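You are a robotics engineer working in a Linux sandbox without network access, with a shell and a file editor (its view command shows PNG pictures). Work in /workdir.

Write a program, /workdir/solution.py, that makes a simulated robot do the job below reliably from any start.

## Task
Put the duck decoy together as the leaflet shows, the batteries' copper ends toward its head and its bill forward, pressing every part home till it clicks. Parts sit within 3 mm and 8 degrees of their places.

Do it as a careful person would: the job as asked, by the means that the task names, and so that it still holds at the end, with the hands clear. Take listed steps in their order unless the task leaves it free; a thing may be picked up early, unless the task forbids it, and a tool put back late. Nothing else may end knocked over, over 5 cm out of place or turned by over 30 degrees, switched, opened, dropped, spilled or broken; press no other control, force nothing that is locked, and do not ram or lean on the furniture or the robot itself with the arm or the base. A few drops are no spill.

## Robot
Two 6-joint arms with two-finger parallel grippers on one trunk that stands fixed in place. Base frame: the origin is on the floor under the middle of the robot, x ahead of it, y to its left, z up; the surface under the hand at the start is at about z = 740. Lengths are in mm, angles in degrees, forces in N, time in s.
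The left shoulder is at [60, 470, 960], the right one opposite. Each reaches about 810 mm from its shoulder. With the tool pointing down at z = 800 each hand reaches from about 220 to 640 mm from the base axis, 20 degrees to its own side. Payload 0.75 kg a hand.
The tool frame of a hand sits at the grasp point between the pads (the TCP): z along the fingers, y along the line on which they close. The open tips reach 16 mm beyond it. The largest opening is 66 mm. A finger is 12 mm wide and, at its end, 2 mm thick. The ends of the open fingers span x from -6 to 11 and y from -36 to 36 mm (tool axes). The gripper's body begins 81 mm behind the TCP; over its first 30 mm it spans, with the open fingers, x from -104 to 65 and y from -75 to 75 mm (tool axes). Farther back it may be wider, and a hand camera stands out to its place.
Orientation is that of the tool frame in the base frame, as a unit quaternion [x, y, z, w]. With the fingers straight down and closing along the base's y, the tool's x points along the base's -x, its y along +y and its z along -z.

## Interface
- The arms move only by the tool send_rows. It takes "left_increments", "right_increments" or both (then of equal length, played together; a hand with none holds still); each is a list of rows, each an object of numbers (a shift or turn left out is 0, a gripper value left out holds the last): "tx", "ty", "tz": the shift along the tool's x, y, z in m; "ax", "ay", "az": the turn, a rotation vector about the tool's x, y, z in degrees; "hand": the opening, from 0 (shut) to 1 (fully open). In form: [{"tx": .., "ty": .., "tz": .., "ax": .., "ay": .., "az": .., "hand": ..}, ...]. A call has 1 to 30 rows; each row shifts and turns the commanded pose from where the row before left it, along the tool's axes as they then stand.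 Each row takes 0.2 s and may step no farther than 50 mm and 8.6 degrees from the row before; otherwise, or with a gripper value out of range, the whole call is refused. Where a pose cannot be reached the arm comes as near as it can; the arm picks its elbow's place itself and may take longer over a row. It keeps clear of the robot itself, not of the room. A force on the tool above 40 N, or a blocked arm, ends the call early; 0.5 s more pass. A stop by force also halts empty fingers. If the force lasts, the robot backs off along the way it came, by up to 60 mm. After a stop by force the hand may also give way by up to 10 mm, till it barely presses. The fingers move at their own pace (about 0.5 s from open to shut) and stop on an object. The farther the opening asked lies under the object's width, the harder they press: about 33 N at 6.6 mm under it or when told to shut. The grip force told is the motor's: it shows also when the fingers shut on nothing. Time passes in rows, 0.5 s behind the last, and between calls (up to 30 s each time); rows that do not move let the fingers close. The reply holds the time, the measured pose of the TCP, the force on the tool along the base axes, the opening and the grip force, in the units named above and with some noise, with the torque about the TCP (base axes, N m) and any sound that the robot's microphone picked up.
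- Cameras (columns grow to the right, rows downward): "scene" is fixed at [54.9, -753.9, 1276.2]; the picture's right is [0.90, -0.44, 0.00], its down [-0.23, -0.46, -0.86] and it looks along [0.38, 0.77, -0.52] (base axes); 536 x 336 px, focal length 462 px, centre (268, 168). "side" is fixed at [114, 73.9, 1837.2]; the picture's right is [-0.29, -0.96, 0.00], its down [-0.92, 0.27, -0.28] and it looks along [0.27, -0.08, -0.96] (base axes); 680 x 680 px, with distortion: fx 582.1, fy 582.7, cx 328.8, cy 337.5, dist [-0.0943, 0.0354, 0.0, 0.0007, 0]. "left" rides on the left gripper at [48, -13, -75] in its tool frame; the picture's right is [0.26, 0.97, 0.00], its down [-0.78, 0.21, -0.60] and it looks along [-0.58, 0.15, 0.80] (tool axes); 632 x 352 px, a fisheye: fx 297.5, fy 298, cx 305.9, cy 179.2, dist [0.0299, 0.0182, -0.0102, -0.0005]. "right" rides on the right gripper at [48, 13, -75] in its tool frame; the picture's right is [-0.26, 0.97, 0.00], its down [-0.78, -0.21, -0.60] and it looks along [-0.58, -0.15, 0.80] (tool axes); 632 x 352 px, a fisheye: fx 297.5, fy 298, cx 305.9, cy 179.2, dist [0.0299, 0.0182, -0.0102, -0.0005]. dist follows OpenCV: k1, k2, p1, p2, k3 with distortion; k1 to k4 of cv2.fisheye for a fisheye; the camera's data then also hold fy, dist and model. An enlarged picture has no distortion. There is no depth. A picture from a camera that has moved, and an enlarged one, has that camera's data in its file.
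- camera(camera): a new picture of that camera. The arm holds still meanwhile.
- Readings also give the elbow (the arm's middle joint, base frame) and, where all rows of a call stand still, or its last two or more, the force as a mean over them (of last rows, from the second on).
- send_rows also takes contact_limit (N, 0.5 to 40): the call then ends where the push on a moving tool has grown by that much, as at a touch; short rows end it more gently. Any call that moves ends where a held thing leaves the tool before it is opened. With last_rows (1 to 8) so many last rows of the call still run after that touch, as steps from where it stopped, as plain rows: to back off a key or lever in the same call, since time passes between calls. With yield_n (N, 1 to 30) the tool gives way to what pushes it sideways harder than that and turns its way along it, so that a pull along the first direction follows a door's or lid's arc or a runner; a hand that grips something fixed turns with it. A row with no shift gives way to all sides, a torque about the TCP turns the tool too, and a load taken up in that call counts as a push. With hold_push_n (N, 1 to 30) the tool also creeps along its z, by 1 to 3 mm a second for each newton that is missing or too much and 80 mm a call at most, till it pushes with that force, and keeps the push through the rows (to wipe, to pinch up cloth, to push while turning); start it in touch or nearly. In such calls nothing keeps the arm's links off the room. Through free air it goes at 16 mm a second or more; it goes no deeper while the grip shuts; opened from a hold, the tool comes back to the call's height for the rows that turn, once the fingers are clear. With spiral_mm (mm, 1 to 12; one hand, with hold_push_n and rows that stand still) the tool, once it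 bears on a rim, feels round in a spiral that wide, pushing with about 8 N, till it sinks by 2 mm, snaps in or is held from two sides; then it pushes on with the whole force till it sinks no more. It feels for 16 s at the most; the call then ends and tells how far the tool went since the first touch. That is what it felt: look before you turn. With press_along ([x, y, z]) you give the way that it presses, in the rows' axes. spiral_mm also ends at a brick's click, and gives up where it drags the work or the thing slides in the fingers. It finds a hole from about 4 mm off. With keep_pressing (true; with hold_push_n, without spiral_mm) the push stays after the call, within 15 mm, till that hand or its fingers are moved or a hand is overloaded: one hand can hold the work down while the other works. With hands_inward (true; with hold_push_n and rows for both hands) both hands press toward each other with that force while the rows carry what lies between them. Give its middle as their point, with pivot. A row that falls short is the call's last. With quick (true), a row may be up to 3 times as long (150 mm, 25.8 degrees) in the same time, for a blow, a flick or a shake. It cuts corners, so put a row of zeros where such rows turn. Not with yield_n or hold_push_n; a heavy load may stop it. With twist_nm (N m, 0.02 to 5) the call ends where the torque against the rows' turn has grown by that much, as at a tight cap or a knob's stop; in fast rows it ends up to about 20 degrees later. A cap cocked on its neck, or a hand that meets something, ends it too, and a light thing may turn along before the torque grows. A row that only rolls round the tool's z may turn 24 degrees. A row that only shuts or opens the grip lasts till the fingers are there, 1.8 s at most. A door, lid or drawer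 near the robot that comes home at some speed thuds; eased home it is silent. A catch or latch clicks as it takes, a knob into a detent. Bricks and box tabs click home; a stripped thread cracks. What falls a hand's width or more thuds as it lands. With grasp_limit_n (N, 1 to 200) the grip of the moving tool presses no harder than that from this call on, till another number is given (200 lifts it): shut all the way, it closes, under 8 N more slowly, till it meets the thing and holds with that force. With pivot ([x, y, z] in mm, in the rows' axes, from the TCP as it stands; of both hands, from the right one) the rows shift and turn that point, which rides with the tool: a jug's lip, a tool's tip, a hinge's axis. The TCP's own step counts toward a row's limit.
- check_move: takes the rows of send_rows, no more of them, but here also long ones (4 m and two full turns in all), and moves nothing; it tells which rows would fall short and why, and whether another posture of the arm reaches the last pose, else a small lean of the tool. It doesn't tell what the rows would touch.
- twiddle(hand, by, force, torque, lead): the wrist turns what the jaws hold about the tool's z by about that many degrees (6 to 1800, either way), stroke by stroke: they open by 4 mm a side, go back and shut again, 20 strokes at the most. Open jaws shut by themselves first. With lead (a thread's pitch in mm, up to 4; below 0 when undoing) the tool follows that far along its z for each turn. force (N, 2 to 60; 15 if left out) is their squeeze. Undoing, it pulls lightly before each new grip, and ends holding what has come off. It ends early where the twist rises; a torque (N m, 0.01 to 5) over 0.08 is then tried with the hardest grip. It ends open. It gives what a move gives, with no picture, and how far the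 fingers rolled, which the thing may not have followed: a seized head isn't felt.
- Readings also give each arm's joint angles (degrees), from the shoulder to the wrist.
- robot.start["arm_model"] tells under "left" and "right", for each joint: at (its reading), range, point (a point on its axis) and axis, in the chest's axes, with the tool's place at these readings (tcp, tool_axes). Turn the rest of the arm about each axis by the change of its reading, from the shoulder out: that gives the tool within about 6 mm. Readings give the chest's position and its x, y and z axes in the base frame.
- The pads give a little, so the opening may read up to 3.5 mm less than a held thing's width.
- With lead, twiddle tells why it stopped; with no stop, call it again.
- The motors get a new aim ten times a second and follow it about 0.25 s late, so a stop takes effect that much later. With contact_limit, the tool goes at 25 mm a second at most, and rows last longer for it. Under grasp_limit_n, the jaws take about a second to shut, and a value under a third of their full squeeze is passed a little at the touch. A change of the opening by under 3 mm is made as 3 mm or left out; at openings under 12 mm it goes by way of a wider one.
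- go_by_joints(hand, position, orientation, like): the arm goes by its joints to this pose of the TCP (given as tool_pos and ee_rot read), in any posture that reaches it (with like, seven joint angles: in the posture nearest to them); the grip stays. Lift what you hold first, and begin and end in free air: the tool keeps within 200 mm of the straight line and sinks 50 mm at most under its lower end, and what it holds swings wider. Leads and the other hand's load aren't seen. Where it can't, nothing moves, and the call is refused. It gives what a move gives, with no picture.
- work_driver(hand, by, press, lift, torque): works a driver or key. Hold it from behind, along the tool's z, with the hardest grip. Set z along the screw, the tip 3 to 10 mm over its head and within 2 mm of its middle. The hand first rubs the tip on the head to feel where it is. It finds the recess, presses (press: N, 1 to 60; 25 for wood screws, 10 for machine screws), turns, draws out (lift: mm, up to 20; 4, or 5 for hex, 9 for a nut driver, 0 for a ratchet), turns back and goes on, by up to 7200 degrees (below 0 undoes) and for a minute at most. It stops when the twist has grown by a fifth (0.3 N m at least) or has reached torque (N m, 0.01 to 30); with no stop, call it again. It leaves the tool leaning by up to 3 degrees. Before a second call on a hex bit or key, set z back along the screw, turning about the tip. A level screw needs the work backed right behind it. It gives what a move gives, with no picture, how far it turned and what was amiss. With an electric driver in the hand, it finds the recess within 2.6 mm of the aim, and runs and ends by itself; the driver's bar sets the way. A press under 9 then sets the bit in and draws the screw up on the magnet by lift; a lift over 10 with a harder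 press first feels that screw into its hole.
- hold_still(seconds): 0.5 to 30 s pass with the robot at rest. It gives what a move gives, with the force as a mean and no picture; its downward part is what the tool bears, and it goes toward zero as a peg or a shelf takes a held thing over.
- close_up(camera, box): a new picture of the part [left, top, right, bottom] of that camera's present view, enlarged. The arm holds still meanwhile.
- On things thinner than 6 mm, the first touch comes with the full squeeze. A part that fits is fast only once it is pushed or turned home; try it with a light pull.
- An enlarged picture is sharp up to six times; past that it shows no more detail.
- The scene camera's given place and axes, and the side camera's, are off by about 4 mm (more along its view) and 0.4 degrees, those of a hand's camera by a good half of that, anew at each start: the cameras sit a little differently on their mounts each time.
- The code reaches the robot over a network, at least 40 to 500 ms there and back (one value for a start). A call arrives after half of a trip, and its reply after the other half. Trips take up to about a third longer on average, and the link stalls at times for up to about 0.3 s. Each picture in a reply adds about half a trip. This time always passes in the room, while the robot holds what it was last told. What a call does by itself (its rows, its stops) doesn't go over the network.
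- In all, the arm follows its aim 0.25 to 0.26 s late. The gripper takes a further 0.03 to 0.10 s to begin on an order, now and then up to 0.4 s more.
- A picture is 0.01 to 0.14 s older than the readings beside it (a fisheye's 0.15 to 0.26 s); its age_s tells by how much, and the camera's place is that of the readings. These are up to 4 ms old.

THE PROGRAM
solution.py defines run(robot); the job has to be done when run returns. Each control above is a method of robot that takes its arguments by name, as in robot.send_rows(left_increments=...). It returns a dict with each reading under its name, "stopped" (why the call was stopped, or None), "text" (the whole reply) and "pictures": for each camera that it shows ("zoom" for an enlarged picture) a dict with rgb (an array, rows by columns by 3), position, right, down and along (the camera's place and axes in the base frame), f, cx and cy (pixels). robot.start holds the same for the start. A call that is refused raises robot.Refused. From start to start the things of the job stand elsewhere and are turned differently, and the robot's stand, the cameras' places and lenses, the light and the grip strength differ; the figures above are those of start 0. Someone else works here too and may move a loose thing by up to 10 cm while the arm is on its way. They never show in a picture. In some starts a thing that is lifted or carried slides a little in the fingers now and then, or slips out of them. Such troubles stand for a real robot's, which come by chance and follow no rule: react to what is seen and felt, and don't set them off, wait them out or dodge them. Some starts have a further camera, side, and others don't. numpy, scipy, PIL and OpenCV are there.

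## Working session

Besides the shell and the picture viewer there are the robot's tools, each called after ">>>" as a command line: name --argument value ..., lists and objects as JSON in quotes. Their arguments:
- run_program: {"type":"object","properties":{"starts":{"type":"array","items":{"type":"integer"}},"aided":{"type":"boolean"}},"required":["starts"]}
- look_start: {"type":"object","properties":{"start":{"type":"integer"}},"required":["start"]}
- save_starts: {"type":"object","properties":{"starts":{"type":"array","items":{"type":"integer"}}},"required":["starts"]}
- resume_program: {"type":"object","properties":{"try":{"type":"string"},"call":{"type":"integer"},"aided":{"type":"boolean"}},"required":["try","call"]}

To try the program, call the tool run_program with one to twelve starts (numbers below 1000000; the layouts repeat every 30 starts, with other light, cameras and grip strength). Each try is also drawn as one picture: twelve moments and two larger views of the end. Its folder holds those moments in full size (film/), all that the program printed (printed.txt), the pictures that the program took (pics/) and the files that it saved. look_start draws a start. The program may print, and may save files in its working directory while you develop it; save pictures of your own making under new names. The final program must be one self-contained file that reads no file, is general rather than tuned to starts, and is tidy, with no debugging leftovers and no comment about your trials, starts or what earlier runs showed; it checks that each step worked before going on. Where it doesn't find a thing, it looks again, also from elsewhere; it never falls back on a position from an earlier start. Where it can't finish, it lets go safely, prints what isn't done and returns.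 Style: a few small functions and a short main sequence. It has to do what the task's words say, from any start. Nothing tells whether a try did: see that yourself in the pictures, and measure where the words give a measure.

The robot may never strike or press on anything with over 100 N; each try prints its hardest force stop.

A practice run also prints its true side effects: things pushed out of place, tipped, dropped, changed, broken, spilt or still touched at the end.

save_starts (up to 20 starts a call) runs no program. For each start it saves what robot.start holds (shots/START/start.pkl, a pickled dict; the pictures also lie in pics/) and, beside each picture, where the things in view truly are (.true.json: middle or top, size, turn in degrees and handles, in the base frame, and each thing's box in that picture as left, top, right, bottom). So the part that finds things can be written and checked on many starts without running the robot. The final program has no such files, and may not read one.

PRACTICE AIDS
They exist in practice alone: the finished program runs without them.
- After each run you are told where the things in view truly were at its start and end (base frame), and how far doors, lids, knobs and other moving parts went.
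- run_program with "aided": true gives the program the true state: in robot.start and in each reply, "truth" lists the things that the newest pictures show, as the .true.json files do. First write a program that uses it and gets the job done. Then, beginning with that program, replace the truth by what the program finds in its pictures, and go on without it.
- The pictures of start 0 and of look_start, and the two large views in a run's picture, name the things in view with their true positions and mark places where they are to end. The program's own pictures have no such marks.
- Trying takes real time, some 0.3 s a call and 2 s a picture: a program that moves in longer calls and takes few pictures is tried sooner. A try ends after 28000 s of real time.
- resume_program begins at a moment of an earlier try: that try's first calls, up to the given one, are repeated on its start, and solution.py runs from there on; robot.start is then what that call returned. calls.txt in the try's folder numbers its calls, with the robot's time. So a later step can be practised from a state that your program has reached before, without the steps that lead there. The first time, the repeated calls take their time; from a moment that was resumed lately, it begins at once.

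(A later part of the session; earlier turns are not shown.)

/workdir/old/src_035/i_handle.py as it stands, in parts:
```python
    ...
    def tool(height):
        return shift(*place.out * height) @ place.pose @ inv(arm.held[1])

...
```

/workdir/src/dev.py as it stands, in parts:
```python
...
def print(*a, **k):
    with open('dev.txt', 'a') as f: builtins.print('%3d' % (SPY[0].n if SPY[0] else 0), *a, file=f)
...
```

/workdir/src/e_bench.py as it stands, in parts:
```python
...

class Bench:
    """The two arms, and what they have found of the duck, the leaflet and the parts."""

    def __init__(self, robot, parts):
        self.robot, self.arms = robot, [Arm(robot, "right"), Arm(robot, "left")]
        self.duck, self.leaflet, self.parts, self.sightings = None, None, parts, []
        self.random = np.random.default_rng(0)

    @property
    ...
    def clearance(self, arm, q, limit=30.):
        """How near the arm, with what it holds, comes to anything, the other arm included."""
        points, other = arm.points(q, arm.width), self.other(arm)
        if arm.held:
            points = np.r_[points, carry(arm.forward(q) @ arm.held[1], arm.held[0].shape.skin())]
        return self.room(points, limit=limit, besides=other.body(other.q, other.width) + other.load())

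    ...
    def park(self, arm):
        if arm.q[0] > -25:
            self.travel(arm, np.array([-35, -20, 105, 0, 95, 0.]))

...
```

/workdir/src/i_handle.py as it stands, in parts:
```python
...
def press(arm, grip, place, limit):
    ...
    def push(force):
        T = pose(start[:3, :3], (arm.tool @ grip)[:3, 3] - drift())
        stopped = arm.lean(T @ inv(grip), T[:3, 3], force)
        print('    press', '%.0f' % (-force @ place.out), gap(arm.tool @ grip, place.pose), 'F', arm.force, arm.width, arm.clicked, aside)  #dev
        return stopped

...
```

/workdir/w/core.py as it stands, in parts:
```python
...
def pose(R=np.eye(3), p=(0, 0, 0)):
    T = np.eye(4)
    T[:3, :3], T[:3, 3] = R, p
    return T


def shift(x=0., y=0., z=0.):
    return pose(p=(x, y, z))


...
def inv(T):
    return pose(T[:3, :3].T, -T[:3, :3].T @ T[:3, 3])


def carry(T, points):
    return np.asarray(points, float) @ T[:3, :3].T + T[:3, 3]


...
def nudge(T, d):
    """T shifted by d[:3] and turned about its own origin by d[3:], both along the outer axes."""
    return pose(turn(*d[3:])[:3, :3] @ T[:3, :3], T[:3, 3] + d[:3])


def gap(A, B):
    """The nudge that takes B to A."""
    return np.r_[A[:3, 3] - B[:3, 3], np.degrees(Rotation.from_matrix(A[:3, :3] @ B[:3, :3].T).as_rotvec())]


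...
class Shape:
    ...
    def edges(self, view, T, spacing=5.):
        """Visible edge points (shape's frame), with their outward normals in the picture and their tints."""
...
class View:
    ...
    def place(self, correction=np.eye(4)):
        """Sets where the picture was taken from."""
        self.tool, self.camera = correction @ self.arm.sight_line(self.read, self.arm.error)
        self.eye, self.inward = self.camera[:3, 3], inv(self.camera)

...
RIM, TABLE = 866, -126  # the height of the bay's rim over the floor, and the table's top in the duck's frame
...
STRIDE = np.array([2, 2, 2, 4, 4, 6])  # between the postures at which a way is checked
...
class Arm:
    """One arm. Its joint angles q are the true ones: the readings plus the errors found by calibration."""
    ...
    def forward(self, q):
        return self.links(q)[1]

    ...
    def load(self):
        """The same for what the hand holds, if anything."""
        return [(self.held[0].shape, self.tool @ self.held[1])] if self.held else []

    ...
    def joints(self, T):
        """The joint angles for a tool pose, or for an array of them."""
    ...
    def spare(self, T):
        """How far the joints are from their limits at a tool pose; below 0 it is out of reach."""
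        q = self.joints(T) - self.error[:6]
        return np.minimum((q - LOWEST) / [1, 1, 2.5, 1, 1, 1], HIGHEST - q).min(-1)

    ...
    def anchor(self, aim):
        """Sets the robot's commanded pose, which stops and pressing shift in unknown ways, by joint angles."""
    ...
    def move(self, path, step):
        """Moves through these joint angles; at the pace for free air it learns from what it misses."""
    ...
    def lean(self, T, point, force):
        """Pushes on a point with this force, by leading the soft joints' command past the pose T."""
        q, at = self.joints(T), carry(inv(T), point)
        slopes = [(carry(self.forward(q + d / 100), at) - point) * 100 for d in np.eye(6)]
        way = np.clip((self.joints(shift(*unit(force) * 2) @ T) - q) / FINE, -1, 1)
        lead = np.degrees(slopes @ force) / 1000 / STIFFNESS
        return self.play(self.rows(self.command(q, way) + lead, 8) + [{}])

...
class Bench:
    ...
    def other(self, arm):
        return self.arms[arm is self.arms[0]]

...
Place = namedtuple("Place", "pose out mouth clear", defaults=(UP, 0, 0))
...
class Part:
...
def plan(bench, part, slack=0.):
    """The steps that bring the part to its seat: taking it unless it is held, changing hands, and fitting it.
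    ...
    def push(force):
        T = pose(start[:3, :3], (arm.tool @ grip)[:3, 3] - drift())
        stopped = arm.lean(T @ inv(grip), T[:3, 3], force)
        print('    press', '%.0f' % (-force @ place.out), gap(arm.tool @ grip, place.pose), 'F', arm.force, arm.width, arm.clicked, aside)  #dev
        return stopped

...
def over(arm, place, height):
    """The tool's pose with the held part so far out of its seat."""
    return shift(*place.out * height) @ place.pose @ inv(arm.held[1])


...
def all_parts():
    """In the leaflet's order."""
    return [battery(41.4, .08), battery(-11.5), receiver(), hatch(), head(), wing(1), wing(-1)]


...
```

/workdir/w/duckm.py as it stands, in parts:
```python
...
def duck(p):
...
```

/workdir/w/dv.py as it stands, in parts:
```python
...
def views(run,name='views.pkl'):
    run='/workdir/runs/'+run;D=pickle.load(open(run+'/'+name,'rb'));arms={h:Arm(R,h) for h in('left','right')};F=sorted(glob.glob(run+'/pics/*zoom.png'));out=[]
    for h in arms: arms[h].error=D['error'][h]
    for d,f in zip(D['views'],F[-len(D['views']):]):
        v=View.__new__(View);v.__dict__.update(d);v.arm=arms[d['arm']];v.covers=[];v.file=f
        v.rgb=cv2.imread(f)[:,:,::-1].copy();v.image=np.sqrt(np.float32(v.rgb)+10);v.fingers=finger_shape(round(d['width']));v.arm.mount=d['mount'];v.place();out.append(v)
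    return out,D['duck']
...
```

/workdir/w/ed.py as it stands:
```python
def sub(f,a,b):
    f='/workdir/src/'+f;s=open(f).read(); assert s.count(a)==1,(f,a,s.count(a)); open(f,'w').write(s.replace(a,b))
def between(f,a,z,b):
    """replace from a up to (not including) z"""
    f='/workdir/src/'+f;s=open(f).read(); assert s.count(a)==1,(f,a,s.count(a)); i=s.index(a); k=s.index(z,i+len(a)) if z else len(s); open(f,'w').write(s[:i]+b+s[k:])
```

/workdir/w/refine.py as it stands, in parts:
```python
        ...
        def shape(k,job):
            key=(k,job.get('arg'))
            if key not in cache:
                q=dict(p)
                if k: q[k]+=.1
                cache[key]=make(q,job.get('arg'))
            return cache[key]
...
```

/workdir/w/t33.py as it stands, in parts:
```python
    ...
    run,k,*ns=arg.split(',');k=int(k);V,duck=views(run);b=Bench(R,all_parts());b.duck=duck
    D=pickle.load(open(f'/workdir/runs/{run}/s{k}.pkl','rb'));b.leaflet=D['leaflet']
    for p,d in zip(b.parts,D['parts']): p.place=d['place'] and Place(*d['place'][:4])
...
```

```bash
cd /workdir; cp w/final_046.py solution.py; md5sum solution.py; wc -l solution.py; ls src; cat w/ed.py; grep -n '#dev' src/*.py | cut -c1-170; cat w/sm.py
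```

```text
cb81d84c80d2f9d64e36953dddffc146  solution.py
1627 solution.py
a_geometry.py
b_vision.py
build.sh
c_models.py
d_arm.py
dev.py
e_bench.py
f_parts.py
final.sh
g_plan.py
h_find.py
i_handle.py
j_main.py
res.sh
state.py
x1.py
x2.py
x3.py
x4.py
x5.py
x6.py
x7.py
x8.py
x9.py
xlib.py
def sub(f,a,b):
    f='/workdir/src/'+f;s=open(f).read(); assert s.count(a)==1,(f,a,s.count(a)); open(f,'w').write(s.replace(a,b))
def between(f,a,z,b):
    """replace from a up to (not including) z"""
    f='/workdir/src/'+f;s=open(f).read(); assert s.count(a)==1,(f,a,s.count(a)); i=s.index(a); k=s.index(z,i+len(a)) if z else len(s); open(f,'w').write(s[:i]+b+s[k:])
src/b_vision.py:156:    print('   wide', other.count and gap(other.pose, T), '%.2f' % other.share, other.count, better(match, other) is other)  #dev
src/d_arm.py:187:            print('     settle', miss[:3], self.trim[:, :3].round(2).tolist())  #dev
src/e_bench.py:135:                print('  first', arm.name, y, '%.2f' % match.share, match.count)  #dev
src/e_bench.py:148:        print('  sight', view.arm.name, '%.2f' % match.share, match.count)  #dev
src/e_bench.py:166:        self.misfit = off  #dev
src/e_bench.py:168:            print('  dropped', off)  #dev
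src/g_plan.py:120:            bench.cost = dijkstra(graph, indices=n - len(held))[-1]  #dev
src/h_find.py:55:    if plain.argmin(): print('   label turned', plain, '%.2f' % case.share)  #dev
src/h_find.py:76:    print('  blob', part.name, point - bench.duck[:3, 3], '%.2f %.2f' % match[1:3], match.count)  #dev
src/h_find.py:90:        print('    near', gap(match.pose, bench.duck) if match.count else None, '%.2f %.2f' % match[1:3], match.count)  #dev
src/h_find.py:107:        print('  leaflet', match.count and gap(match.pose, bench.duck), '%.2f' % match.share, match.count)  #dev
src/h_find.py:128:        print('  survey', (target - bench.duck[:3, 3])[:2], view and view.arm.name)  #dev
src/h_find.py:151:    print('  duck', gap(duck.pose, bench.duck), '%.2f' % duck.share, duck.count)  #dev
src/h_find.py:188:            print('  on duck', gap(match.pose, bench.duck), '%.2f %.2f' % match[1:3], match.count)  #dev
src/i_handle.py:18:    print('  look', part.name, gap(match.pose, place.pose), '%.2f' % match.share, match.count)  #dev
src/i_handle.py:41:    print('  in hand', gap(inv(arm.tool) @ match.pose, grip), '%.2f' % match.share, match.count, 'slid', slid.count and gap(inv(arm.tool) @ slid.pose, 
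src/i_handle.py:74:    print('  at grasp', gap(arm.tool, T), arm.force)  #dev
src/i_handle.py:83:        print('     back', gap(inv(start) @ arm.tool, np.eye(4))[:3])  #dev
src/i_handle.py:93:    print('  width', arm.width, grasp.width, gap(arm.tool, seen @ grasp.tool), arm.force)  #dev
src/i_handle.py:116:    before = arm.tool  #dev
src/i_handle.py:118:    print('     opened', gap(arm.tool, before)[:3])  #dev
src/i_handle.py:159:    print('  second', gap(match.pose, T), len(views), '%.2f' % match.share, match.count)  #dev
src/i_handle.py:178:        print('    press', '%.0f' % (-force @ place.out), gap(arm.tool @ grip, place.pose), 'F', arm.force, arm.width, arm.clicked, aside)  #dev
src/i_handle.py:198:    print(' poke', arm.name, (place.pose @ grasp.tool)[:3, 2])  #dev
src/i_handle.py:225:        print('  in %.0f' % depth, gap(arm.tool, over(arm, place, depth)), 'F', arm.force, arm.width, arm.clicked)  #dev
src/i_handle.py:231:            print('  felt', gap(arm.tool, over(arm, place, 0)), 'F', arm.force, arm.width, arm.clicked)  #dev
src/i_handle.py:240:        print('  in %.0f' % height, gap(arm.tool, over(arm, place, height)), 'F', arm.force, arm.width, arm.clicked)  #dev
src/i_handle.py:242:        print('  felt', gap(arm.tool, over(arm, place, 0)), 'F', arm.force, arm.width, arm.clicked)  #dev
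src/i_handle.py:257:    print('  above', gap(arm.tool, over(arm, place, place.mouth + 4)), 'F', arm.force)  #dev
src/i_handle.py:286:            print('SECURE', part.name)  #dev
src/i_handle.py:339:        print(part.name, '%.0f' % bench.cost, 'held' * bool(holder), ' '.join('%s%d%s' % (s.arm.name[0].upper(), s.grasp.width, np.round(s.place.pose 
src/i_handle.py:353:    save_state(bench, 's%d' % bench.parts.index(part))  #dev
src/i_handle.py:357:            look_again(bench, next(arm for arm in bench.arms if arm.q[0] > -25), part, seat_of(bench, part))  #dev
src/j_main.py:23:    print('duck', gap(bench.duck, np.eye(4)), bench.misfit.max(), bench.arms[0].error, bench.arms[1].error)  #dev
src/j_main.py:26:    show(bench)  #dev
src/j_main.py:46:    BENCH[:] = [bench]  #dev
import sys,glob,re
for d in sorted(glob.glob('/workdir/runs/%s_start*'%sys.argv[1]),key=lambda d:int(d.split('start')[1])):
    out=[];last=''
    try: L=open(d+'/dev.txt').read().split('\n')
    except: continue
    for l in L:
        m=re.match(r' *(\d+) (.*)',l)
        if not m: continue
        n,t=m.groups();s=t.strip()
        if s.startswith('STATE s'): out.append('\n  %s:'%s[6:8]+n)
        elif re.match(r'(battery|receiver|hatch|head|wing) \d',t): out.append('I' if len(re.findall(r'[LR]\d+\[',t))==1 else ('H' if 'held' in t else 'T')+re.findall(r'[LR]\d+',t)[0])
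        elif s.startswith('poke'): out.append('poke')
        elif s.startswith('width') and not -4<float(s.split()[1])-float(s.split()[2])<2: out.append('w%s/%s@%s'%(*s.split()[1:3],n))
        elif s.startswith('Trace'): out.append('CRASH'+n)
        elif s.startswith('felt'): out.append('f')
        elif s.startswith('press') and '.' not in s.split()[1]: last=s.split()[1]
        elif s.startswith('survey') and len(out)>0 and out[-1][0]!='V' and any('s0' in o for o in out): out.append('V'+n)
        elif s.startswith('**') and 'snap' in s: out.append('snap>%s'%last);last=''
        elif s.startswith('**') and 'None stopped' not in s: out.append(s[3:12]+n)
        elif s.startswith('cannot'): out.append('cannot'+n)
        elif t.startswith(('the ','no ','not ','there')): out.append('[%s %s]'%(n,re.sub(r'the |was stopped: stopped in row \d+ \(\w+ hand\)','',s)[:38]))
        elif s.startswith('calls'): out.append('\n  '+s)
    T=' '.join(out).replace('\n  ',' | ')
    print(d.split('/')[-1],T)
```

```bash
cd /workdir/w; cat > cp.py <<'E'
"""paths of carried parts, in the duck's frame"""
import sys,glob,pickle,re,numpy as np,cv2
from scipy.spatial.transform import Rotation as R
def paths(tries):
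  for t in tries:
    for f in sorted(glob.glob(f'/workdir/runs/{t}_start*/log.pkl')):
        L=pickle.load(open(f,'rb')); dev=open(f.replace('log.pkl','dev.txt')).read().split('\n')
        try: duck=pickle.load(open(f.replace('log.pkl','views.pkl'),'rb'))['duck']
        except Exception: continue
        marks=[(int(l.split()[0]),l.split()[1]) for l in dev if re.match(r' *\d+ (battery|receiver|hatch|head|wing) \d+',l)]
        for a,d in zip(L,L[1:]):
            if d['call']!='send_rows': continue
            side='left' if 'left_increments' in d['args'] else 'right'
            if side+'_tool_pos' not in a: continue
            if a[side+'_grip_force']<5 or a[side+'_grip_width']<1.5: continue
            p=np.array(a[side+'_tool_pos'],float); r=R.from_quat(a[side+'_ee_rot']); P=[p]
            for row in d['args'][side+'_increments']:
                p=p+r.apply([row.get(k,0)*1000 for k in('tx','ty','tz')]); r=r*R.from_rotvec([row.get(k,0) for k in('ax','ay','az')],degrees=True); P.append(p)
            name=[m for n,m in marks if n<=d['n']]
            if name: yield f.split('/')[3],d['n'],name[-1],np.array(P)-duck[:3,3]
if __name__=='__main__':
    names=['battery','receiver','head','hatch','wing']; S=.55
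    im=np.full((2*330,5*330+0,3),255,np.uint8); im=np.full((5*290,1100,3),255,np.uint8)
    tot={n:[0,0,set()] for n in names}
    def top(P,k): return np.int32(np.c_[330-P[:,1]*S,k*290+160-P[:,0]*S])
    def sd(P,k): return np.int32(np.c_[850+P[:,0]*S*1.3,k*290+190-P[:,2]*S*1.3])
    for k,n in enumerate(names):
        cv2.polylines(im,[top(np.array([(-200,-475,0),(-200,480,0),(280,480,0),(280,-475,0.)]),k)],True,(0,0,0))
        t=np.linspace(0,6.3,40); cv2.polylines(im,[top(np.c_[150*np.cos(t)-5,60*np.sin(t),0*t],k)],True,(0,0,255),2)
        cv2.polylines(im,[sd(np.array([(-200,0,-126),(300,0,-126.)]),k),sd(np.array([(-156,0,-8),(146,0,0),(100,0,-126),(-60,0,-126.),(-156,0,-8)]),k)],False,(0,0,255),2)
        cv2.putText(im,n,(5,k*290+20),0,.6,(0,0,0))
    for run,n,name,P in paths(sys.argv[1:]):
        k=names.index(name); cv2.polylines(im,[top(P,k),sd(P,k)],False,(200,80,0),1,cv2.LINE_AA)
        ds=np.linalg.norm(np.diff(P,axis=0),axis=1); fall=P[1:,2]+126
        tot[name][0]+=ds.sum(); tot[name][1]+=(ds*np.exp(-(P[1:,0]+200)/np.maximum(.5*fall,1))).sum(); tot[name][2].add(run)
    for n in names: print(n,'length/try %.0f  exposure/try %.0f'%(tot[n][0]/len(tot[n][2]),tot[n][1]/len(tot[n][2])))
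    cv2.imwrite('cp.png',im)
E
python cp.py 042 044 045
```

```text
battery length/try 1944  exposure/try 269
receiver length/try 1501  exposure/try 306
head length/try 1193  exposure/try 135
hatch length/try 876  exposure/try 85
wing length/try 1781  exposure/try 348
```

View /workdir/w/cp.png

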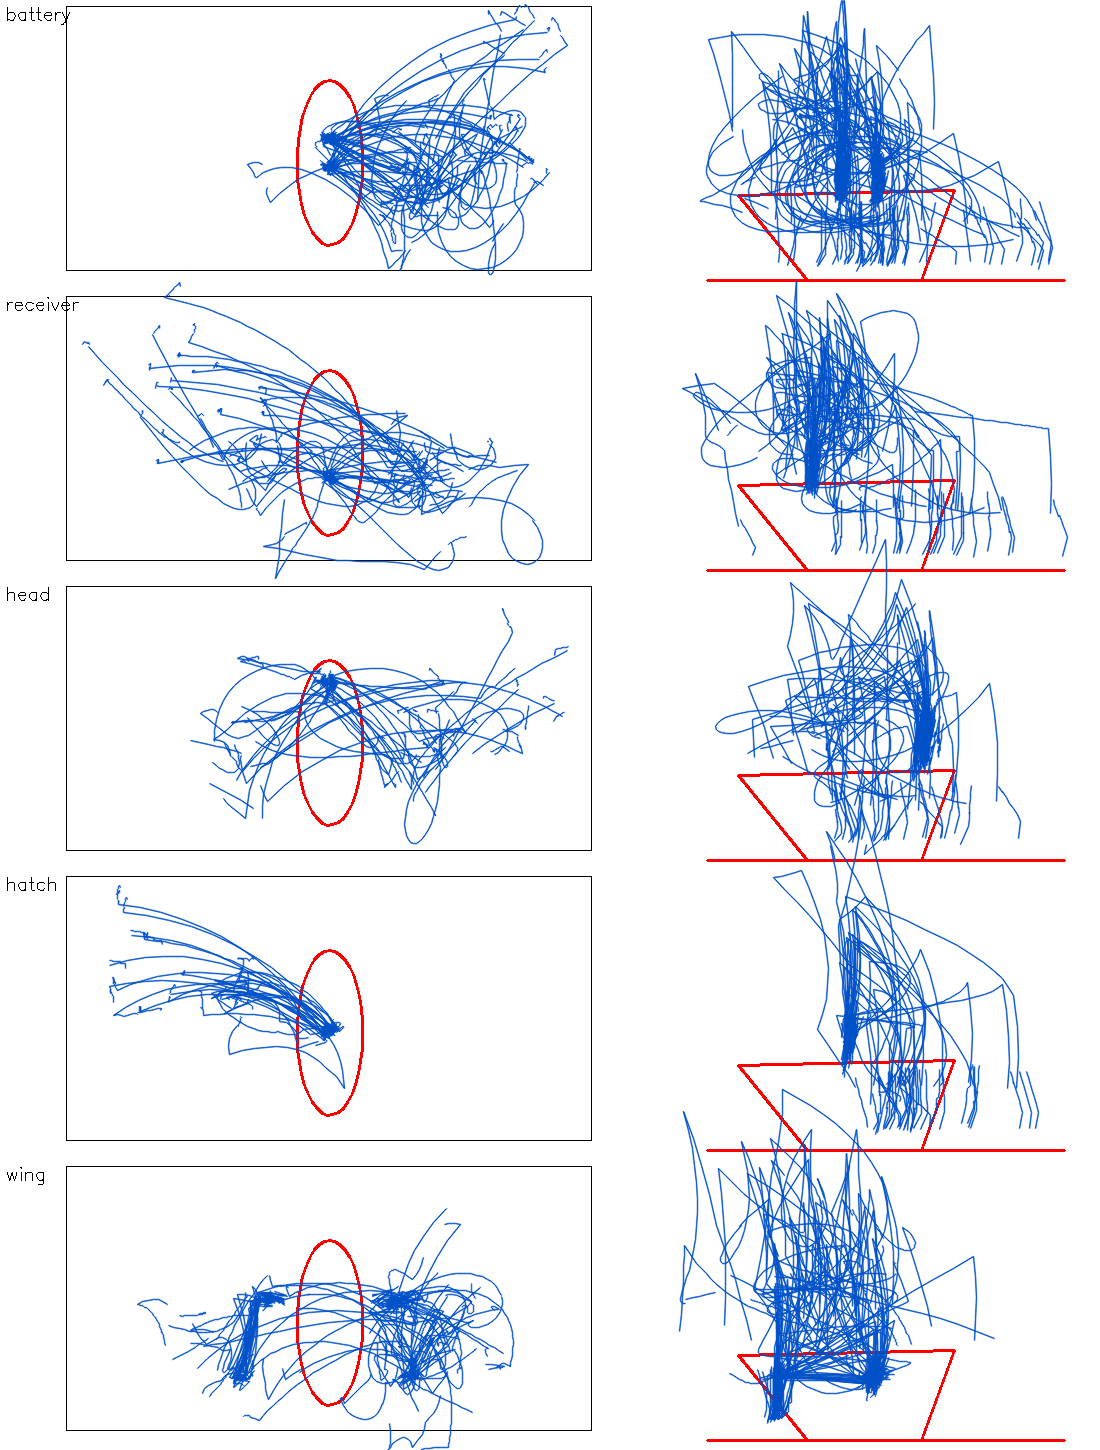

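```bash
cd /workdir/w; ls; echo; cat hp.py; echo ----; cat rw.py | head -40; echo ----; cat ../src/state.py; ls ../runs/045_start110 | head -30; grep -n "def free_way" -A 42 ../src/e_bench.py
```

```text
a.png
b.png
ba.py
ba1.pkl
base0.py
c1.py
c2.py
c3.py
c4.py
c5.py
cam0.py
cl.py
core.py
cp.png
cp.py
duckm.py
duckp.pkl
dv.py
e1.py
e10.py
e11.py
e12.py
e13.py
e14.py
e15.py
e16.py
e17.py
e18.py
e19.py
e2.py
e20.py
e21.py
e22.py
e3.py
e4.py
e5.py
e6.py
e7.py
e8.py
e9.py
ed.py
f12.png
f2.png
f4.png
f7.png
final_046.py
fing.py
grid.py
headp.pkl
hm.py
ho.py
hp.py
hy.py
ins.py
jm.py
jm2.py
kin0.py
kin1.py
l1.txt
l2.txt
lay.py
lg.sh
lib0.py
mont.py
plot.py
pops.py
rec.pkl
rect.py
ref2.py
refine.py
rw.py
scene0.png
scene12.png
scene24.png
side0.png
side12.png
side18.png
side24.png
side6.png
slips.py
sm.py
sm.txt
st1.py
sv.py
t1.pkl
t1.py
t10.py
t11.py
t12.py
t13.py
t14.py
t15.py
t16.py
t2.pkl
t2.py
t20.py
t21.py
t22.py
t3.pkl
t3.py
t30.py
t31.py
t32.py
t33.py
t34.py
t35.py
t36.py
t4.py
t40.py
t41.py
t5.py
t6.py
t7.py
t8.py
t9.py
tmp.py
tw.py
vis0.py
wf.py
why.py
wing.py
wp.py

import sys,glob,re
for t in sys.argv[2:]:
  for f in sorted(glob.glob(f'/workdir/runs/{t}_start*/dev.txt')):
    part=None;rec=None
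    for l in open(f):
        l=re.sub(r' +',' ',l.replace('[ ','[')).strip()
        m=re.match(r'\d+ (battery|receiver|hatch|head|wing) \d+ ',l)
        if m: part=m[1]
        if ' poke ' in l and part==sys.argv[1]: rec=[f.split('/')[3][9:],l.split(None,2)[2][0]+l.split('[')[1][:-1].replace(' ',',')];continue
        if not rec: continue
        m=re.search(r'press (\S+) \[([^\]]*)\] F \[([^\]]*)\] (\S+) (\S+)',l)
        if m and float(m[1])>5: g=list(map(float,m[2].split()));rec.append('%.0f,%.0f%s'%(g[0],g[1],'*' if m[5]=='True' else ''))
        if re.search(r'STATE|\d the |calls',l): print(*rec);rec=None
----
import sys,pickle,numpy as np
from scipy.spatial.transform import Rotation as R
np.set_printoptions(precision=1,suppress=True,linewidth=200)
L=pickle.load(open(f'/workdir/runs/{sys.argv[1]}/log.pkl','rb')); a,b=int(sys.argv[2]),int(sys.argv[3]); h=sys.argv[4]
def P(d):
    T=np.eye(4);T[:3,:3]=R.from_quat(d[h+'_ee_rot']).as_matrix();T[:3,3]=d[h+'_tool_pos'];return T
def gap(A,B): return np.r_[A[:3,3]-B[:3,3],np.degrees(R.from_matrix(A[:3,:3]@B[:3,:3].T).as_rotvec())]
prev=None
for d in L:
    if h+'_tool_pos' not in d: continue
    if a<=d['n']<=b:
        rows=d['args'].get(h+'_increments',[]); T=prev.copy()
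        for r in rows:
            M=np.eye(4);M[:3,3]=[1000*r.get(k,0) for k in('tx','ty','tz')];M[:3,:3]=R.from_rotvec(np.radians([r.get(k,0) for k in('ax','ay','az')])).as_matrix();T=T@M
        print(d['n'],d['call'][:5],len(rows),'cmd',gap(T,prev),'got',gap(P(d),prev),'q',np.array(d[h+'_joint angles']),[k for k in d['args'] if 'incre' not in k])
        if len(sys.argv)>5: print('    ',' | '.join(l for l in d['text'].split('\n') if not l.startswith(('left','right','chest','time_s')))[:500])
    prev=P(d)
----
STATE = '/workdir/runs/022_start14/s2.pkl'
calls.txt
dev.txt
film
film.png
log.pkl
pics
printed.txt
s0.pkl
s1.pkl
s2.pkl
s3.pkl
s4.pkl
s5.pkl
s6.pkl
solution.py
views.pkl
48:    def free_way(self, arm, goal):
49-        """The stops on a free way to these joint angles; random ways grow from both its ends till two meet."""
50-        ends = [(arm.forward(q)[:3, 3], self.clearance(arm, q) - 2) for q in (arm.q, goal)]
51-        trees = [[arm.q]], [[goal]]
52-
53-        def free(q):
54-            need = min([25] + [room + .2 * np.linalg.norm(arm.forward(q)[:3, 3] - at) for at, room in ends])
55-            return self.clearance(arm, q) >= need
56-
57-        def passable(a, b):
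58-            between = np.linspace(a, b, int(np.max(np.abs(b - a) / STRIDE)) + 2)
59-            return all(free(q) for q in self.random.permutation(between))
60-
61-        if passable(arm.q, goal):
62-            return [goal]
63-        for count in range(1500):
64-            mine, others = trees[count % 2], trees[1 - count % 2]
65-            way = mine[int(len(mine) * self.random.uniform() ** 2)]
66-            back, rise, wobble = self.random.uniform(0, [60, 150, min(count / 20, 3)])
67-            T = shift(z=rise) @ arm.forward(way[-1]) @ shift(z=-back)
68-            T = nudge(T, self.random.normal(0, wobble, 6) * [15, 15, 15, 5, 5, 5])
69-            stop = arm.joints(T)
70-            if arm.spare(T) > 0 and passable(way[-1], stop):
71-                mine.append(way + [stop])
72-                for other in others[0], others[-1]:
73-                    if passable(stop, other[-1]):
74-                        return (mine[-1] + other[::-1])[::1 - count % 2 * 2][1:]
75-        raise Trouble(f"there is no free way for the {arm.name} arm")
76-
77-    def travel(self, arm, goal):
78-        arm.anchor(arm.aim)
79-        arm.move(self.free_way(arm, goal), 45)
80-
81-    def park(self, arm):
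82-        if arm.q[0] > -25:
83-            self.travel(arm, np.array([-35, -20, 105, 0, 95, 0.]))
84-
85-    def use(self, arm):
86-        """Gets the other arm out of this one's way, unless it holds a part."""
87-        if not self.other(arm).held:
88-            self.park(self.other(arm))
89-        return arm
90-
```

```bash
cd /workdir/w; cp -r ../src ../old/src_046; cat > e23.py <<'E'
from ed import *
between('e_bench.py','    def free_way(self, arm, goal):','        if passable(arm.q, goal):','''    def passage(self, arm, goal, margin):
        """A test of whether a way's stops keep this far from things; near the arm and the goal, less will do."""
        ends = [(arm.forward(q)[:3, 3], self.clearance(arm, q, margin + 5) - 2) for q in (arm.q, goal)]

        def free(q):
            near_ends = [room + margin / 125 * np.linalg.norm(arm.forward(q)[:3, 3] - at) for at, room in ends]
            return self.clearance(arm, q, margin) >= min(margin, *near_ends)

        return lambda *stops: all(free(q) for q in self.random.permutation(strides(stops)))

    def free_way(self, arm, goal):
        """The stops on a free way to these joint angles; random ways grow from both its ends till two meet."""
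        passable, trees = self.passage(arm, goal, 25), ([[arm.q]], [[goal]])
''')
between('e_bench.py','    def travel(self, arm, goal):','    def park(self, arm):','''    def hazard(self, points):
        """How readily a part that slips at these points would bounce off the table; the duck's back flings it far."""
        x, y, z = carry(inv(self.duck), points).T
        scatter = np.maximum(z - TABLE, 1) * (.25 + .45 * np.exp(-(x / 180) ** 4 - (y / 75) ** 4))
        return np.exp(-np.maximum(np.minimum(x + 190, y + 470), 0) / scatter) + scatter / 1000

    def careful(self, arm, stops):
        """Bends a way, bit by bit, so that the held part goes low and well inside the table's edges."""
        passable, middle = self.passage(arm, stops[-1], 33), carry(arm.held[1], arm.held[0].shape.middle)

        def risk(postures):
            points = np.array([carry(arm.forward(q), middle) for q in postures])
            return self.hazard(points[1:]) @ np.linalg.norm(np.diff(points, axis=0), axis=1) + len(points) / 10

        way = strides([arm.q, *stops])
        for _ in range(400):
            a, b = np.sort(self.random.choice(len(way), 2, replace=False))
            T = arm.forward(self.random.dirichlet([1, 1]) @ [(way[a] + way[b]) / 2, way[(a + b) // 2]])
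            T = nudge(T, self.random.normal(0, b - a, 6) * [2, 2, 2, .3, .3, .3])
            bend = way[a], arm.joints(T), way[b]
            if arm.spare(T) > 0 and risk(strides(bend)) < risk(way[a:b + 1]) - .2 and passable(*bend):
                way = np.r_[way[:a], strides(bend), way[b + 1:]]
        return way[1:]

    def travel(self, arm, goal):
        arm.anchor(arm.aim)
        stops = self.free_way(arm, goal)
        arm.move(self.careful(arm, stops) if arm.held else stops, 45)

''')
sub('e_bench.py','class Bench:','''def strides(stops):
    """Joint angles close together along a way through these stops."""
    legs = [np.linspace(a, b, int(np.max(np.abs(b - a) / STRIDE)) + 2)[1:] for a, b in zip(stops, stops[1:])]
    return np.vstack([stops[0], *legs])


class Bench:''')
sub('i_handle.py','''        stopped = arm.lean(T @ inv(grip), T[:3, 3], force)
''','''        return arm.lean(T @ inv(grip), T[:3, 3], force)
''')
E
python e23.py; grep -n "def push" -A 8 ../src/i_handle.py; grep -n "def meeting" -A 26 ../src/g_plan.py; head -12 ../src/e_bench.py
```

```text
175:    def push(force):
176-        T = pose(start[:3, :3], (arm.tool @ grip)[:3, 3] - drift())
177-        return arm.lean(T @ inv(grip), T[:3, 3], force)
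178-        print('    press', '%.0f' % (-force @ place.out), gap(arm.tool @ grip, place.pose), 'F', arm.force, arm.width, arm.clicked, aside)  #dev
179-        return stopped
180-
181-    for force in range(8, limit + 1, 6):
182-        aside = np.clip(aside - .8 * drift(), -.25 * force, .25 * force) * (not arm.held)
183-        if push(aside - force * place.out):
67:def meeting(bench, part, giver, hold, step, spots):
68-    """The same step at the best of these poses in the air: easy to reach, low, and not over the duck."""
69-    hands = [(arm, g.tool @ shift(z=-back)) for arm, g in ((giver, hold), step[1:3]) for back in (0, BACK)]
70-    spare = np.min([arm.spare(spots @ T) for arm, T in hands], axis=0)
71-    _, aside, height = carry(inv(bench.duck), spots[:, :3] @ np.r_[part.shape.middle, 1]).T
72-    liked = np.argsort(height / 12 - np.minimum(abs(aside), 150) / 15 - np.minimum(spare, 22))
73-    for k in liked[spare[liked] > 8][:12]:
74-        postures = [(arm, arm.joints(spots[k] @ T)) for arm, T in hands]
75-        forearms = {arm: arm.body(q, 0)[:1] for arm, q in postures}
76-        points = carry(spots[k], part.shape.skin())
77-        if all(bench.room(np.r_[arm.points(q, WIDEST), points], part, besides=forearms[bench.other(arm)]) >= 30
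78-               for arm, q in postures):
79-            return step._replace(cost=step.cost + strain(spare[k], 8), place=Place(spots[k]))
80-    return NO_STEP
81-
82-
83-def air_spots(bench, part, count=4000):
84-    """Poses of the part in the air between the two shoulders."""
85-    spots = np.tile(np.eye(4), (count, 1, 1))
86-    spots[:, :3, :3] = Rotation.from_quat(bench.random.normal(size=(count, 4))).as_matrix()
87-    spots[:, :3, 3] = bench.random.uniform([340, -180, RIM - 30], [480, 180, RIM + 240], (count, 3))
88-    return spots @ shift(*-part.shape.middle)
89-
90-
91-def hold_of(arm):
92-    return Grasp(inv(arm.held[1]), round(arm.width + 1), arm.held[0].firm)
93-


# ---------------------------------------------------------------- the bench: where things are, and the free ways

def strides(stops):
    """Joint angles close together along a way through these stops."""
    legs = [np.linspace(a, b, int(np.max(np.abs(b - a) / STRIDE)) + 2)[1:] for a, b in zip(stops, stops[1:])]
    return np.vstack([stops[0], *legs])


class Bench:
    """The two arms, and what they have found of the duck, the leaflet and the parts."""
```

```bash
cd /workdir/w; cat > e24.py <<'E'
from ed import *
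between('i_handle.py',"        print('    press', ","    for force in range(8","\n")
sub('i_handle.py','''        if push(aside - force * place.out):
            return
''','''        if push(aside - force * place.out):
            return
        print('    press', '%.0f' % force, gap(arm.tool @ grip, place.pose), 'F', arm.force, arm.width, arm.clicked, aside)  #dev
''')
E
python e24.py; sed -n 170,190p ../src/i_handle.py
cat > off.py <<'E'
"""offline: plan from saved states and walk the carries"""
import sys,glob,pickle,time,importlib,builtins,numpy as np
def load(name):
    m=importlib.import_module(name); m.print=lambda *a,**k:None; return m
def bench_of(C,run,k):
    D=pickle.load(open(f'{run}/s{k}.pkl','rb')); V=pickle.load(open(f'{run}/views.pkl','rb'))
    b=C.Bench.__new__(C.Bench); b.parts=C.all_parts(); b.duck,b.leaflet=D['duck'],D['leaflet']; b.random=np.random.default_rng(k); b.arms=[]
    for name,d in zip(('right','left'),D['arms']):
        a=C.Arm.__new__(C.Arm); a.name=name; a.side=1 if name=='right' else -1; a.shoulder=np.array([60,-470*a.side,960.]); a.error=d['error']; a.held=None; a.width=66.
        a.read=np.array([-35,-20,105,0,95,0.])-a.error[:6]; a.mount=next(v['mount'] for v in V['views'] if v['arm']==name); b.arms.append(a)
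    for p,d in zip(b.parts,D['parts']):
        p.__dict__.update(d); p.place=p.place and C.Place(*p.place)
    return b
def put(a,q): a.read=q-a.error[:6]
def walk(C,b,part):
    steps=C.plan(b,part) or C.plan(b,part,1)
    if not steps: return
    arm,g,pl=steps[0][1:]; arm.held=(part,C.inv(g.tool)); arm.width=g.width-1; part.place=None
    put(arm,arm.joints(pl.pose@g.tool@C.shift(z=-C.BACK)))
    for s in steps[1:]:
        last=s is steps[-1]
        goal=arm.joints(C.over(arm,s.place,s.place.clear) if last else s.place.pose@C.inv(arm.held[1]))
        yield arm,goal,last
        put(arm,goal)
        if not last:
            arm.held=None; put(arm,arm.joints(arm.tool@C.shift(z=-C.BACK)))
            arm=s.arm; arm.held=(part,C.inv(s.grasp.tool)); arm.width=s.grasp.width-1; put(arm,arm.joints(s.place.pose@s.grasp.tool))
            o=b.other(arm); put(o,np.array([-35,-20,105,0,95,0.]))
E
cat > t42.py <<'E'
from off import *
import cv2
C=load('core'); runs=sorted(glob.glob('/workdir/runs/045_start*'))+sorted(glob.glob('/workdir/runs/044_start*'))
runs=runs[:int(sys.argv[1])]; out=[]
for run in runs:
  for k in range(7):
    try: b=bench_of(C,run,k-1) if k else None
    except Exception as e: continue
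    if b is None: continue
    part=b.parts[k]
    if not part.place: continue
    for arm,goal,last in walk(C,b,part):
        mid=C.carry(arm.held[1],part.shape.middle); pts=lambda w:np.array([C.carry(arm.forward(q),mid) for q in w])
        risk=lambda P:b.hazard(P[1:])@np.linalg.norm(np.diff(P,axis=0),axis=1)
        t=time.process_time()
        try: st=b.free_way(arm,goal)
        except C.Trouble: print('no way'); continue
        t1=time.process_time(); w=b.careful(arm,st); t2=time.process_time()
        A,B=pts(C.strides([arm.q,*st])),pts([arm.q,*w])
        out.append((part.name,last,C.carry(C.inv(b.duck),A),C.carry(C.inv(b.duck),B),risk(A),risk(B),t1-t,t2-t1,b.hazard(B[-1:])[0],b.cost))
pickle.dump(out,open('t42.pkl','wb'))
names=['battery','receiver','head','hatch','wing']; S=.55; im=np.full((5*290,1100,3),255,np.uint8)
top=lambda P,k:np.int32(np.c_[330-P[:,1]*S,k*290+160-P[:,0]*S]); sd=lambda P,k:np.int32(np.c_[850+P[:,0]*S*1.3,k*290+190-P[:,2]*S*1.3])
for k,n in enumerate(names):
    o=[x for x in out if x[0]==n]; h=[x for x in o if not x[1]]
    print(n,len(o),'risk %.0f -> %.0f'%(np.mean([x[4] for x in o]),np.mean([x[5] for x in o])),'rows %.0f -> %.0f'%(np.mean([len(x[2]) for x in o]),np.mean([len(x[3]) for x in o])),'t %.1f %.1f max %.1f'%(np.mean([x[6] for x in o]),np.mean([x[7] for x in o]),max(x[7] for x in o)),'handover hazard %.2f n %d'%(np.mean([x[8] for x in h] or [0]),len(h)),'cost %.1f'%np.mean([x[9] for x in o if x[1]]))
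    cv2.polylines(im,[top(np.array([(-200,-475,0),(-200,480,0),(280,480,0),(280,-475,0.)]),k)],True,(0,0,0)); t=np.linspace(0,6.3,40); cv2.polylines(im,[top(np.c_[150*np.cos(t)-5,60*np.sin(t),0*t],k)],True,(0,0,255),2)
    cv2.polylines(im,[sd(np.array([(-200,0,-126),(300,0,-126.)]),k),sd(np.array([(-156,0,-8),(146,0,0),(100,0,-126),(-60,0,-126.),(-156,0,-8)]),k)],False,(0,0,255),2); cv2.putText(im,n,(5,k*290+20),0,.6,(0,0,0))
    for j,c in((2,(190,190,190)),(3,(200,80,0))):
        for x in o: cv2.polylines(im,[top(x[j],k),sd(x[j],k)],False,c,1,cv2.LINE_AA)
cv2.imwrite('cp.png',im)
E
cd ../src; cat [a-j]_*.py > ../w/core.py; cd ../w; time python t42.py 8
```

```text
    def drift():
        way = gap(arm.tool @ grip, start)[:3]
        return way - place.out * (way @ place.out)

    def push(force):
        T = pose(start[:3, :3], (arm.tool @ grip)[:3, 3] - drift())
        return arm.lean(T @ inv(grip), T[:3, 3], force)

    for force in range(8, limit + 1, 6):
        aside = np.clip(aside - .8 * drift(), -.25 * force, .25 * force) * (not arm.held)
        if push(aside - force * place.out):
            return
        print('    press', '%.0f' % force, gap(arm.tool @ grip, place.pose), 'F', arm.force, arm.width, arm.clicked, aside)  #dev
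        if arm.clicked or gap(arm.tool @ grip, place.pose)[:3] @ place.out < -7:
            break
    push(-place.out * (0 if arm.clicked else 4))


def poking(bench, part):
    """The best step for pressing the part home with the shut fingers."""
no way
battery 14 risk 118 -> 35 rows 50 -> 51 t 0.1 1.1 max 2.4 handover hazard 0.11 n 6 cost 20.2
receiver 21 risk 147 -> 47 rows 46 -> 46 t 0.2 1.3 max 2.1 handover hazard 0.15 n 13 cost 34.3
head 16 risk 66 -> 24 rows 40 -> 42 t 0.1 1.3 max 2.1 handover hazard 0.07 n 8 cost 19.6
hatch 8 risk 180 -> 34 rows 45 -> 30 t 0.5 1.4 max 2.2 handover hazard 0.00 n 0 cost 3.6
wing 32 risk 42 -> 17 rows 35 -> 33 t 0.2 0.9 max 2.5 handover hazard 0.09 n 16 cost 15.6
real	4m27.876s
user	4m27.744s
sys	0m0.090s
```

View /workdir/w/cp.png

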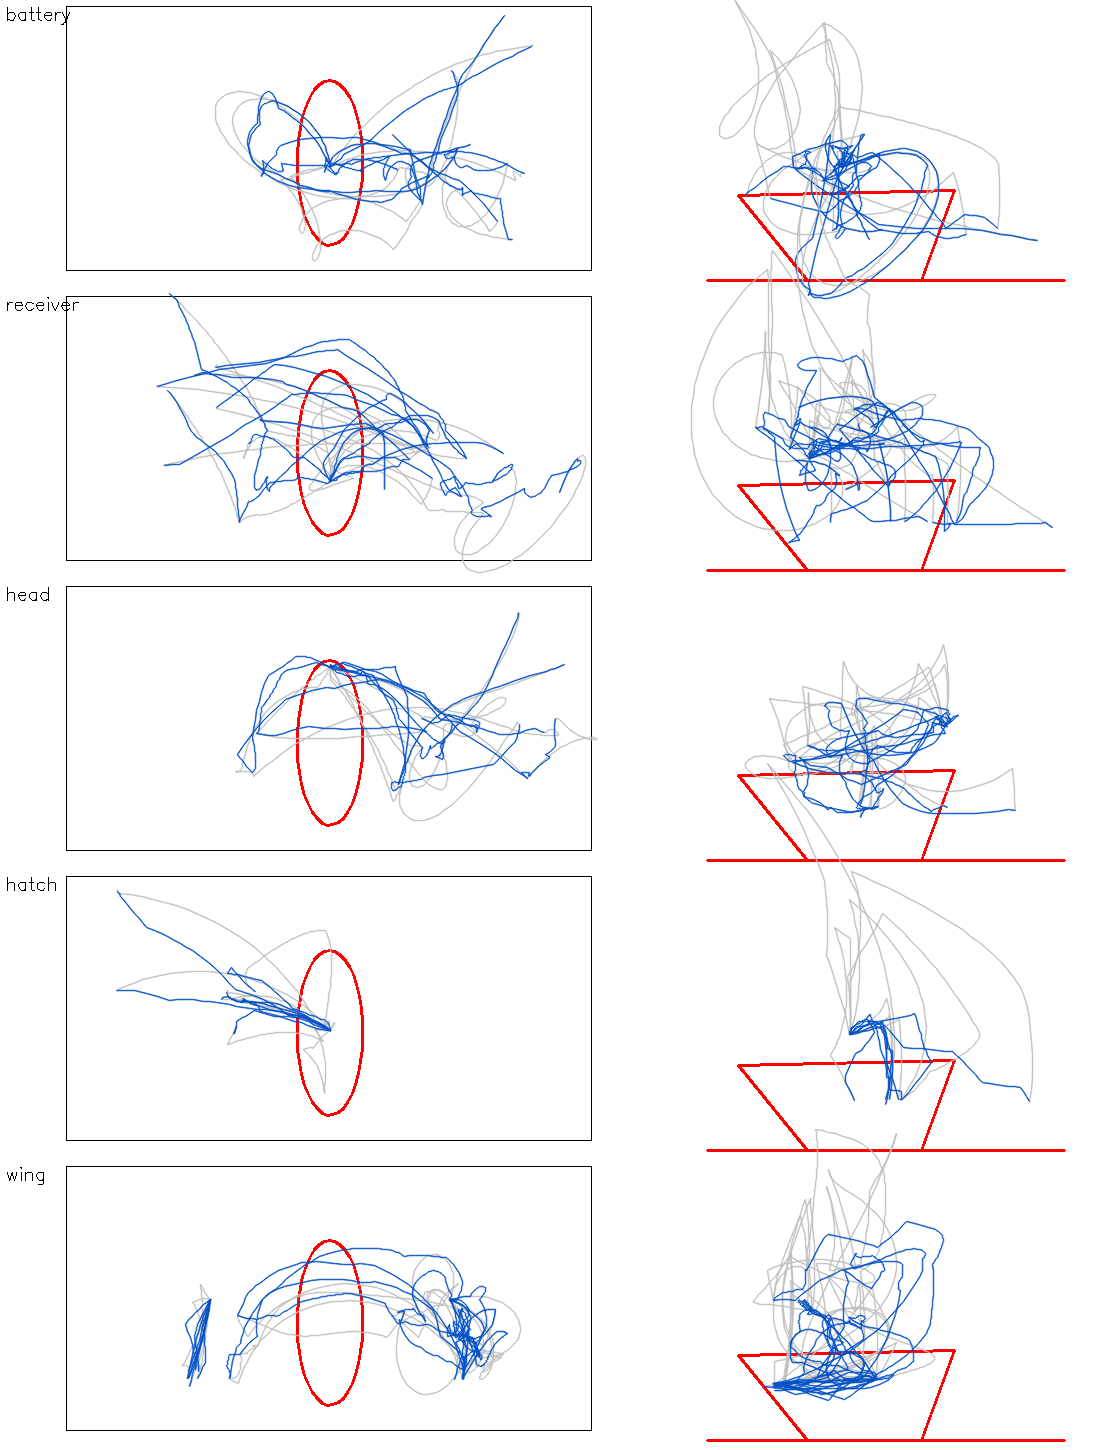

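```bash
cd /workdir/w; sed -n 346,362p ../src/i_handle.py; python - <<'E'
import pickle,numpy as np
np.set_printoptions(precision=0,suppress=True,linewidth=200)
out=pickle.load(open('t42.pkl','rb'))
for i,x in enumerate(out):
    if x[3][:,2].min()<-100: print(i,x[0],x[1],x[2][0],x[2][-1],x[2][:,2].min(),x[3][:,2].min())
E
cat > t43.py <<'E'
from off import *
np.set_printoptions(precision=0,suppress=True,linewidth=200)
C=load('core')
for run in sorted(glob.glob('/workdir/runs/045_start*')):
    b=bench_of(C,run,0); part=b.parts[1]
    if not part.place: continue
    for arm,goal,last in walk(C,b,part):
        print(run[-8:],arm.name,last,'%.1f %.1f'%(b.clearance(arm,arm.q),b.clearance(arm,goal)),arm.q,goal, C.carry(C.inv(b.duck),arm.tool[:3,3]))
E
python t43.py
```

```text
        part.forget(part.place.pose)
        raise Trouble(f"no hand can take the {part.name} from where it seems to lie")


def install(bench, part):
    """Works on the part, step by step, till it is home."""
    save_state(bench, 's%d' % bench.parts.index(part))  #dev
    for _ in range(40):
        attempt(bench, recover, bench, part)
        if part.home:
            look_again(bench, next(arm for arm in bench.arms if arm.q[0] > -25), part, seat_of(bench, part))  #dev
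            return
        part.misses += not attempt(bench, advance, bench, part)
    raise GiveUp(f"the {part.name} does not go home")
47 battery True [ -27. -181.   78.] [-12.   0.  31.] -133.31134034573813 -151.42172630896505
70 battery True [  21. -232.   78.] [-12.   0.  31.] -147.43949949490286 -147.43949949490286
start110 right False 30.0 30.0 [  23.   59.   52.   33.   95. -129.] [ 37.  16. 121.  99.  39.  93.] [  48. -267.  -58.]
start110 left True 30.0 -1.4 [  74.   36.   94. -106.   41.  122.] [ 30.  35. 120. 132.  73. -72.] [ -82. -160.   36.]
start111 left False 13.1 30.0 [ 40.  60.  38.  -8.  88. -47.] [37. 36. 87. 72. 49. -0.] [  46. -117.  -45.]
start111 right False 30.0 30.0 [ 35.  40.  93. 104.  61.  59.] [ 38.  84.  11.  65. 137. -15.] [ -46. -261.   42.]
start111 left True 30.0 -2.3 [ 65.  39.  73. -19.  42.  28.] [  44.   85.   11.  -81.  148. -169.] [-115. -303.   -2.]
start112 right True 27.6 14.9 [32. 33. 89. 13. 52. 29.] [  49.   66.   11.   -8.  112. -134.] [ -17. -126.  -44.]
start113 right False 30.0 30.0 [ 18.  50.  73.  39.  18. -39.] [ 37.  16. 121.  99.  39.  93.] [ 241. -329.  -61.]
start113 left True 30.0 -1.5 [  74.   36.   94. -106.   41.  122.] [ 29.  35. 120. 132.  73. -72.] [ -87. -164.   37.]
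start114 right False 30.0 30.0 [33. 45. 73. -2. 32.  6.] [ 25.  40. 101. 102.  89. 122.] [ 160. -224.  -52.]
start114 left True 30.0 -98.1 [  43.   47.   71.   95.   61. -119.] [  47.   92.   42. -180.  133.  -46.] [ -25. -172.   83.]
start115 right True 30.0 22.3 [  9.  43.  70.   2.  67. 112.] [  57.   45.   49.   -0.   86. -122.] [ 207. -369.  -44.]
start116 right False 30.0 30.0 [ 43.  27. 101.   1.  53.   6.] [ 33.  32. 123. 137.  81. -75.] [  -4. -320.  -44.]
start116 left True 30.0 -90.5 [  43.   47.   71.   95.   61. -119.] [  47.   80.   72. -180.  152.  -47.] [  23. -223.   82.]
start117 right True 30.0 22.3 [ 39.  14. 125. -21.  44. 105.] [ 65.  51.  40. -14.  83.  66.] [ -24. -354.  -46.]
```

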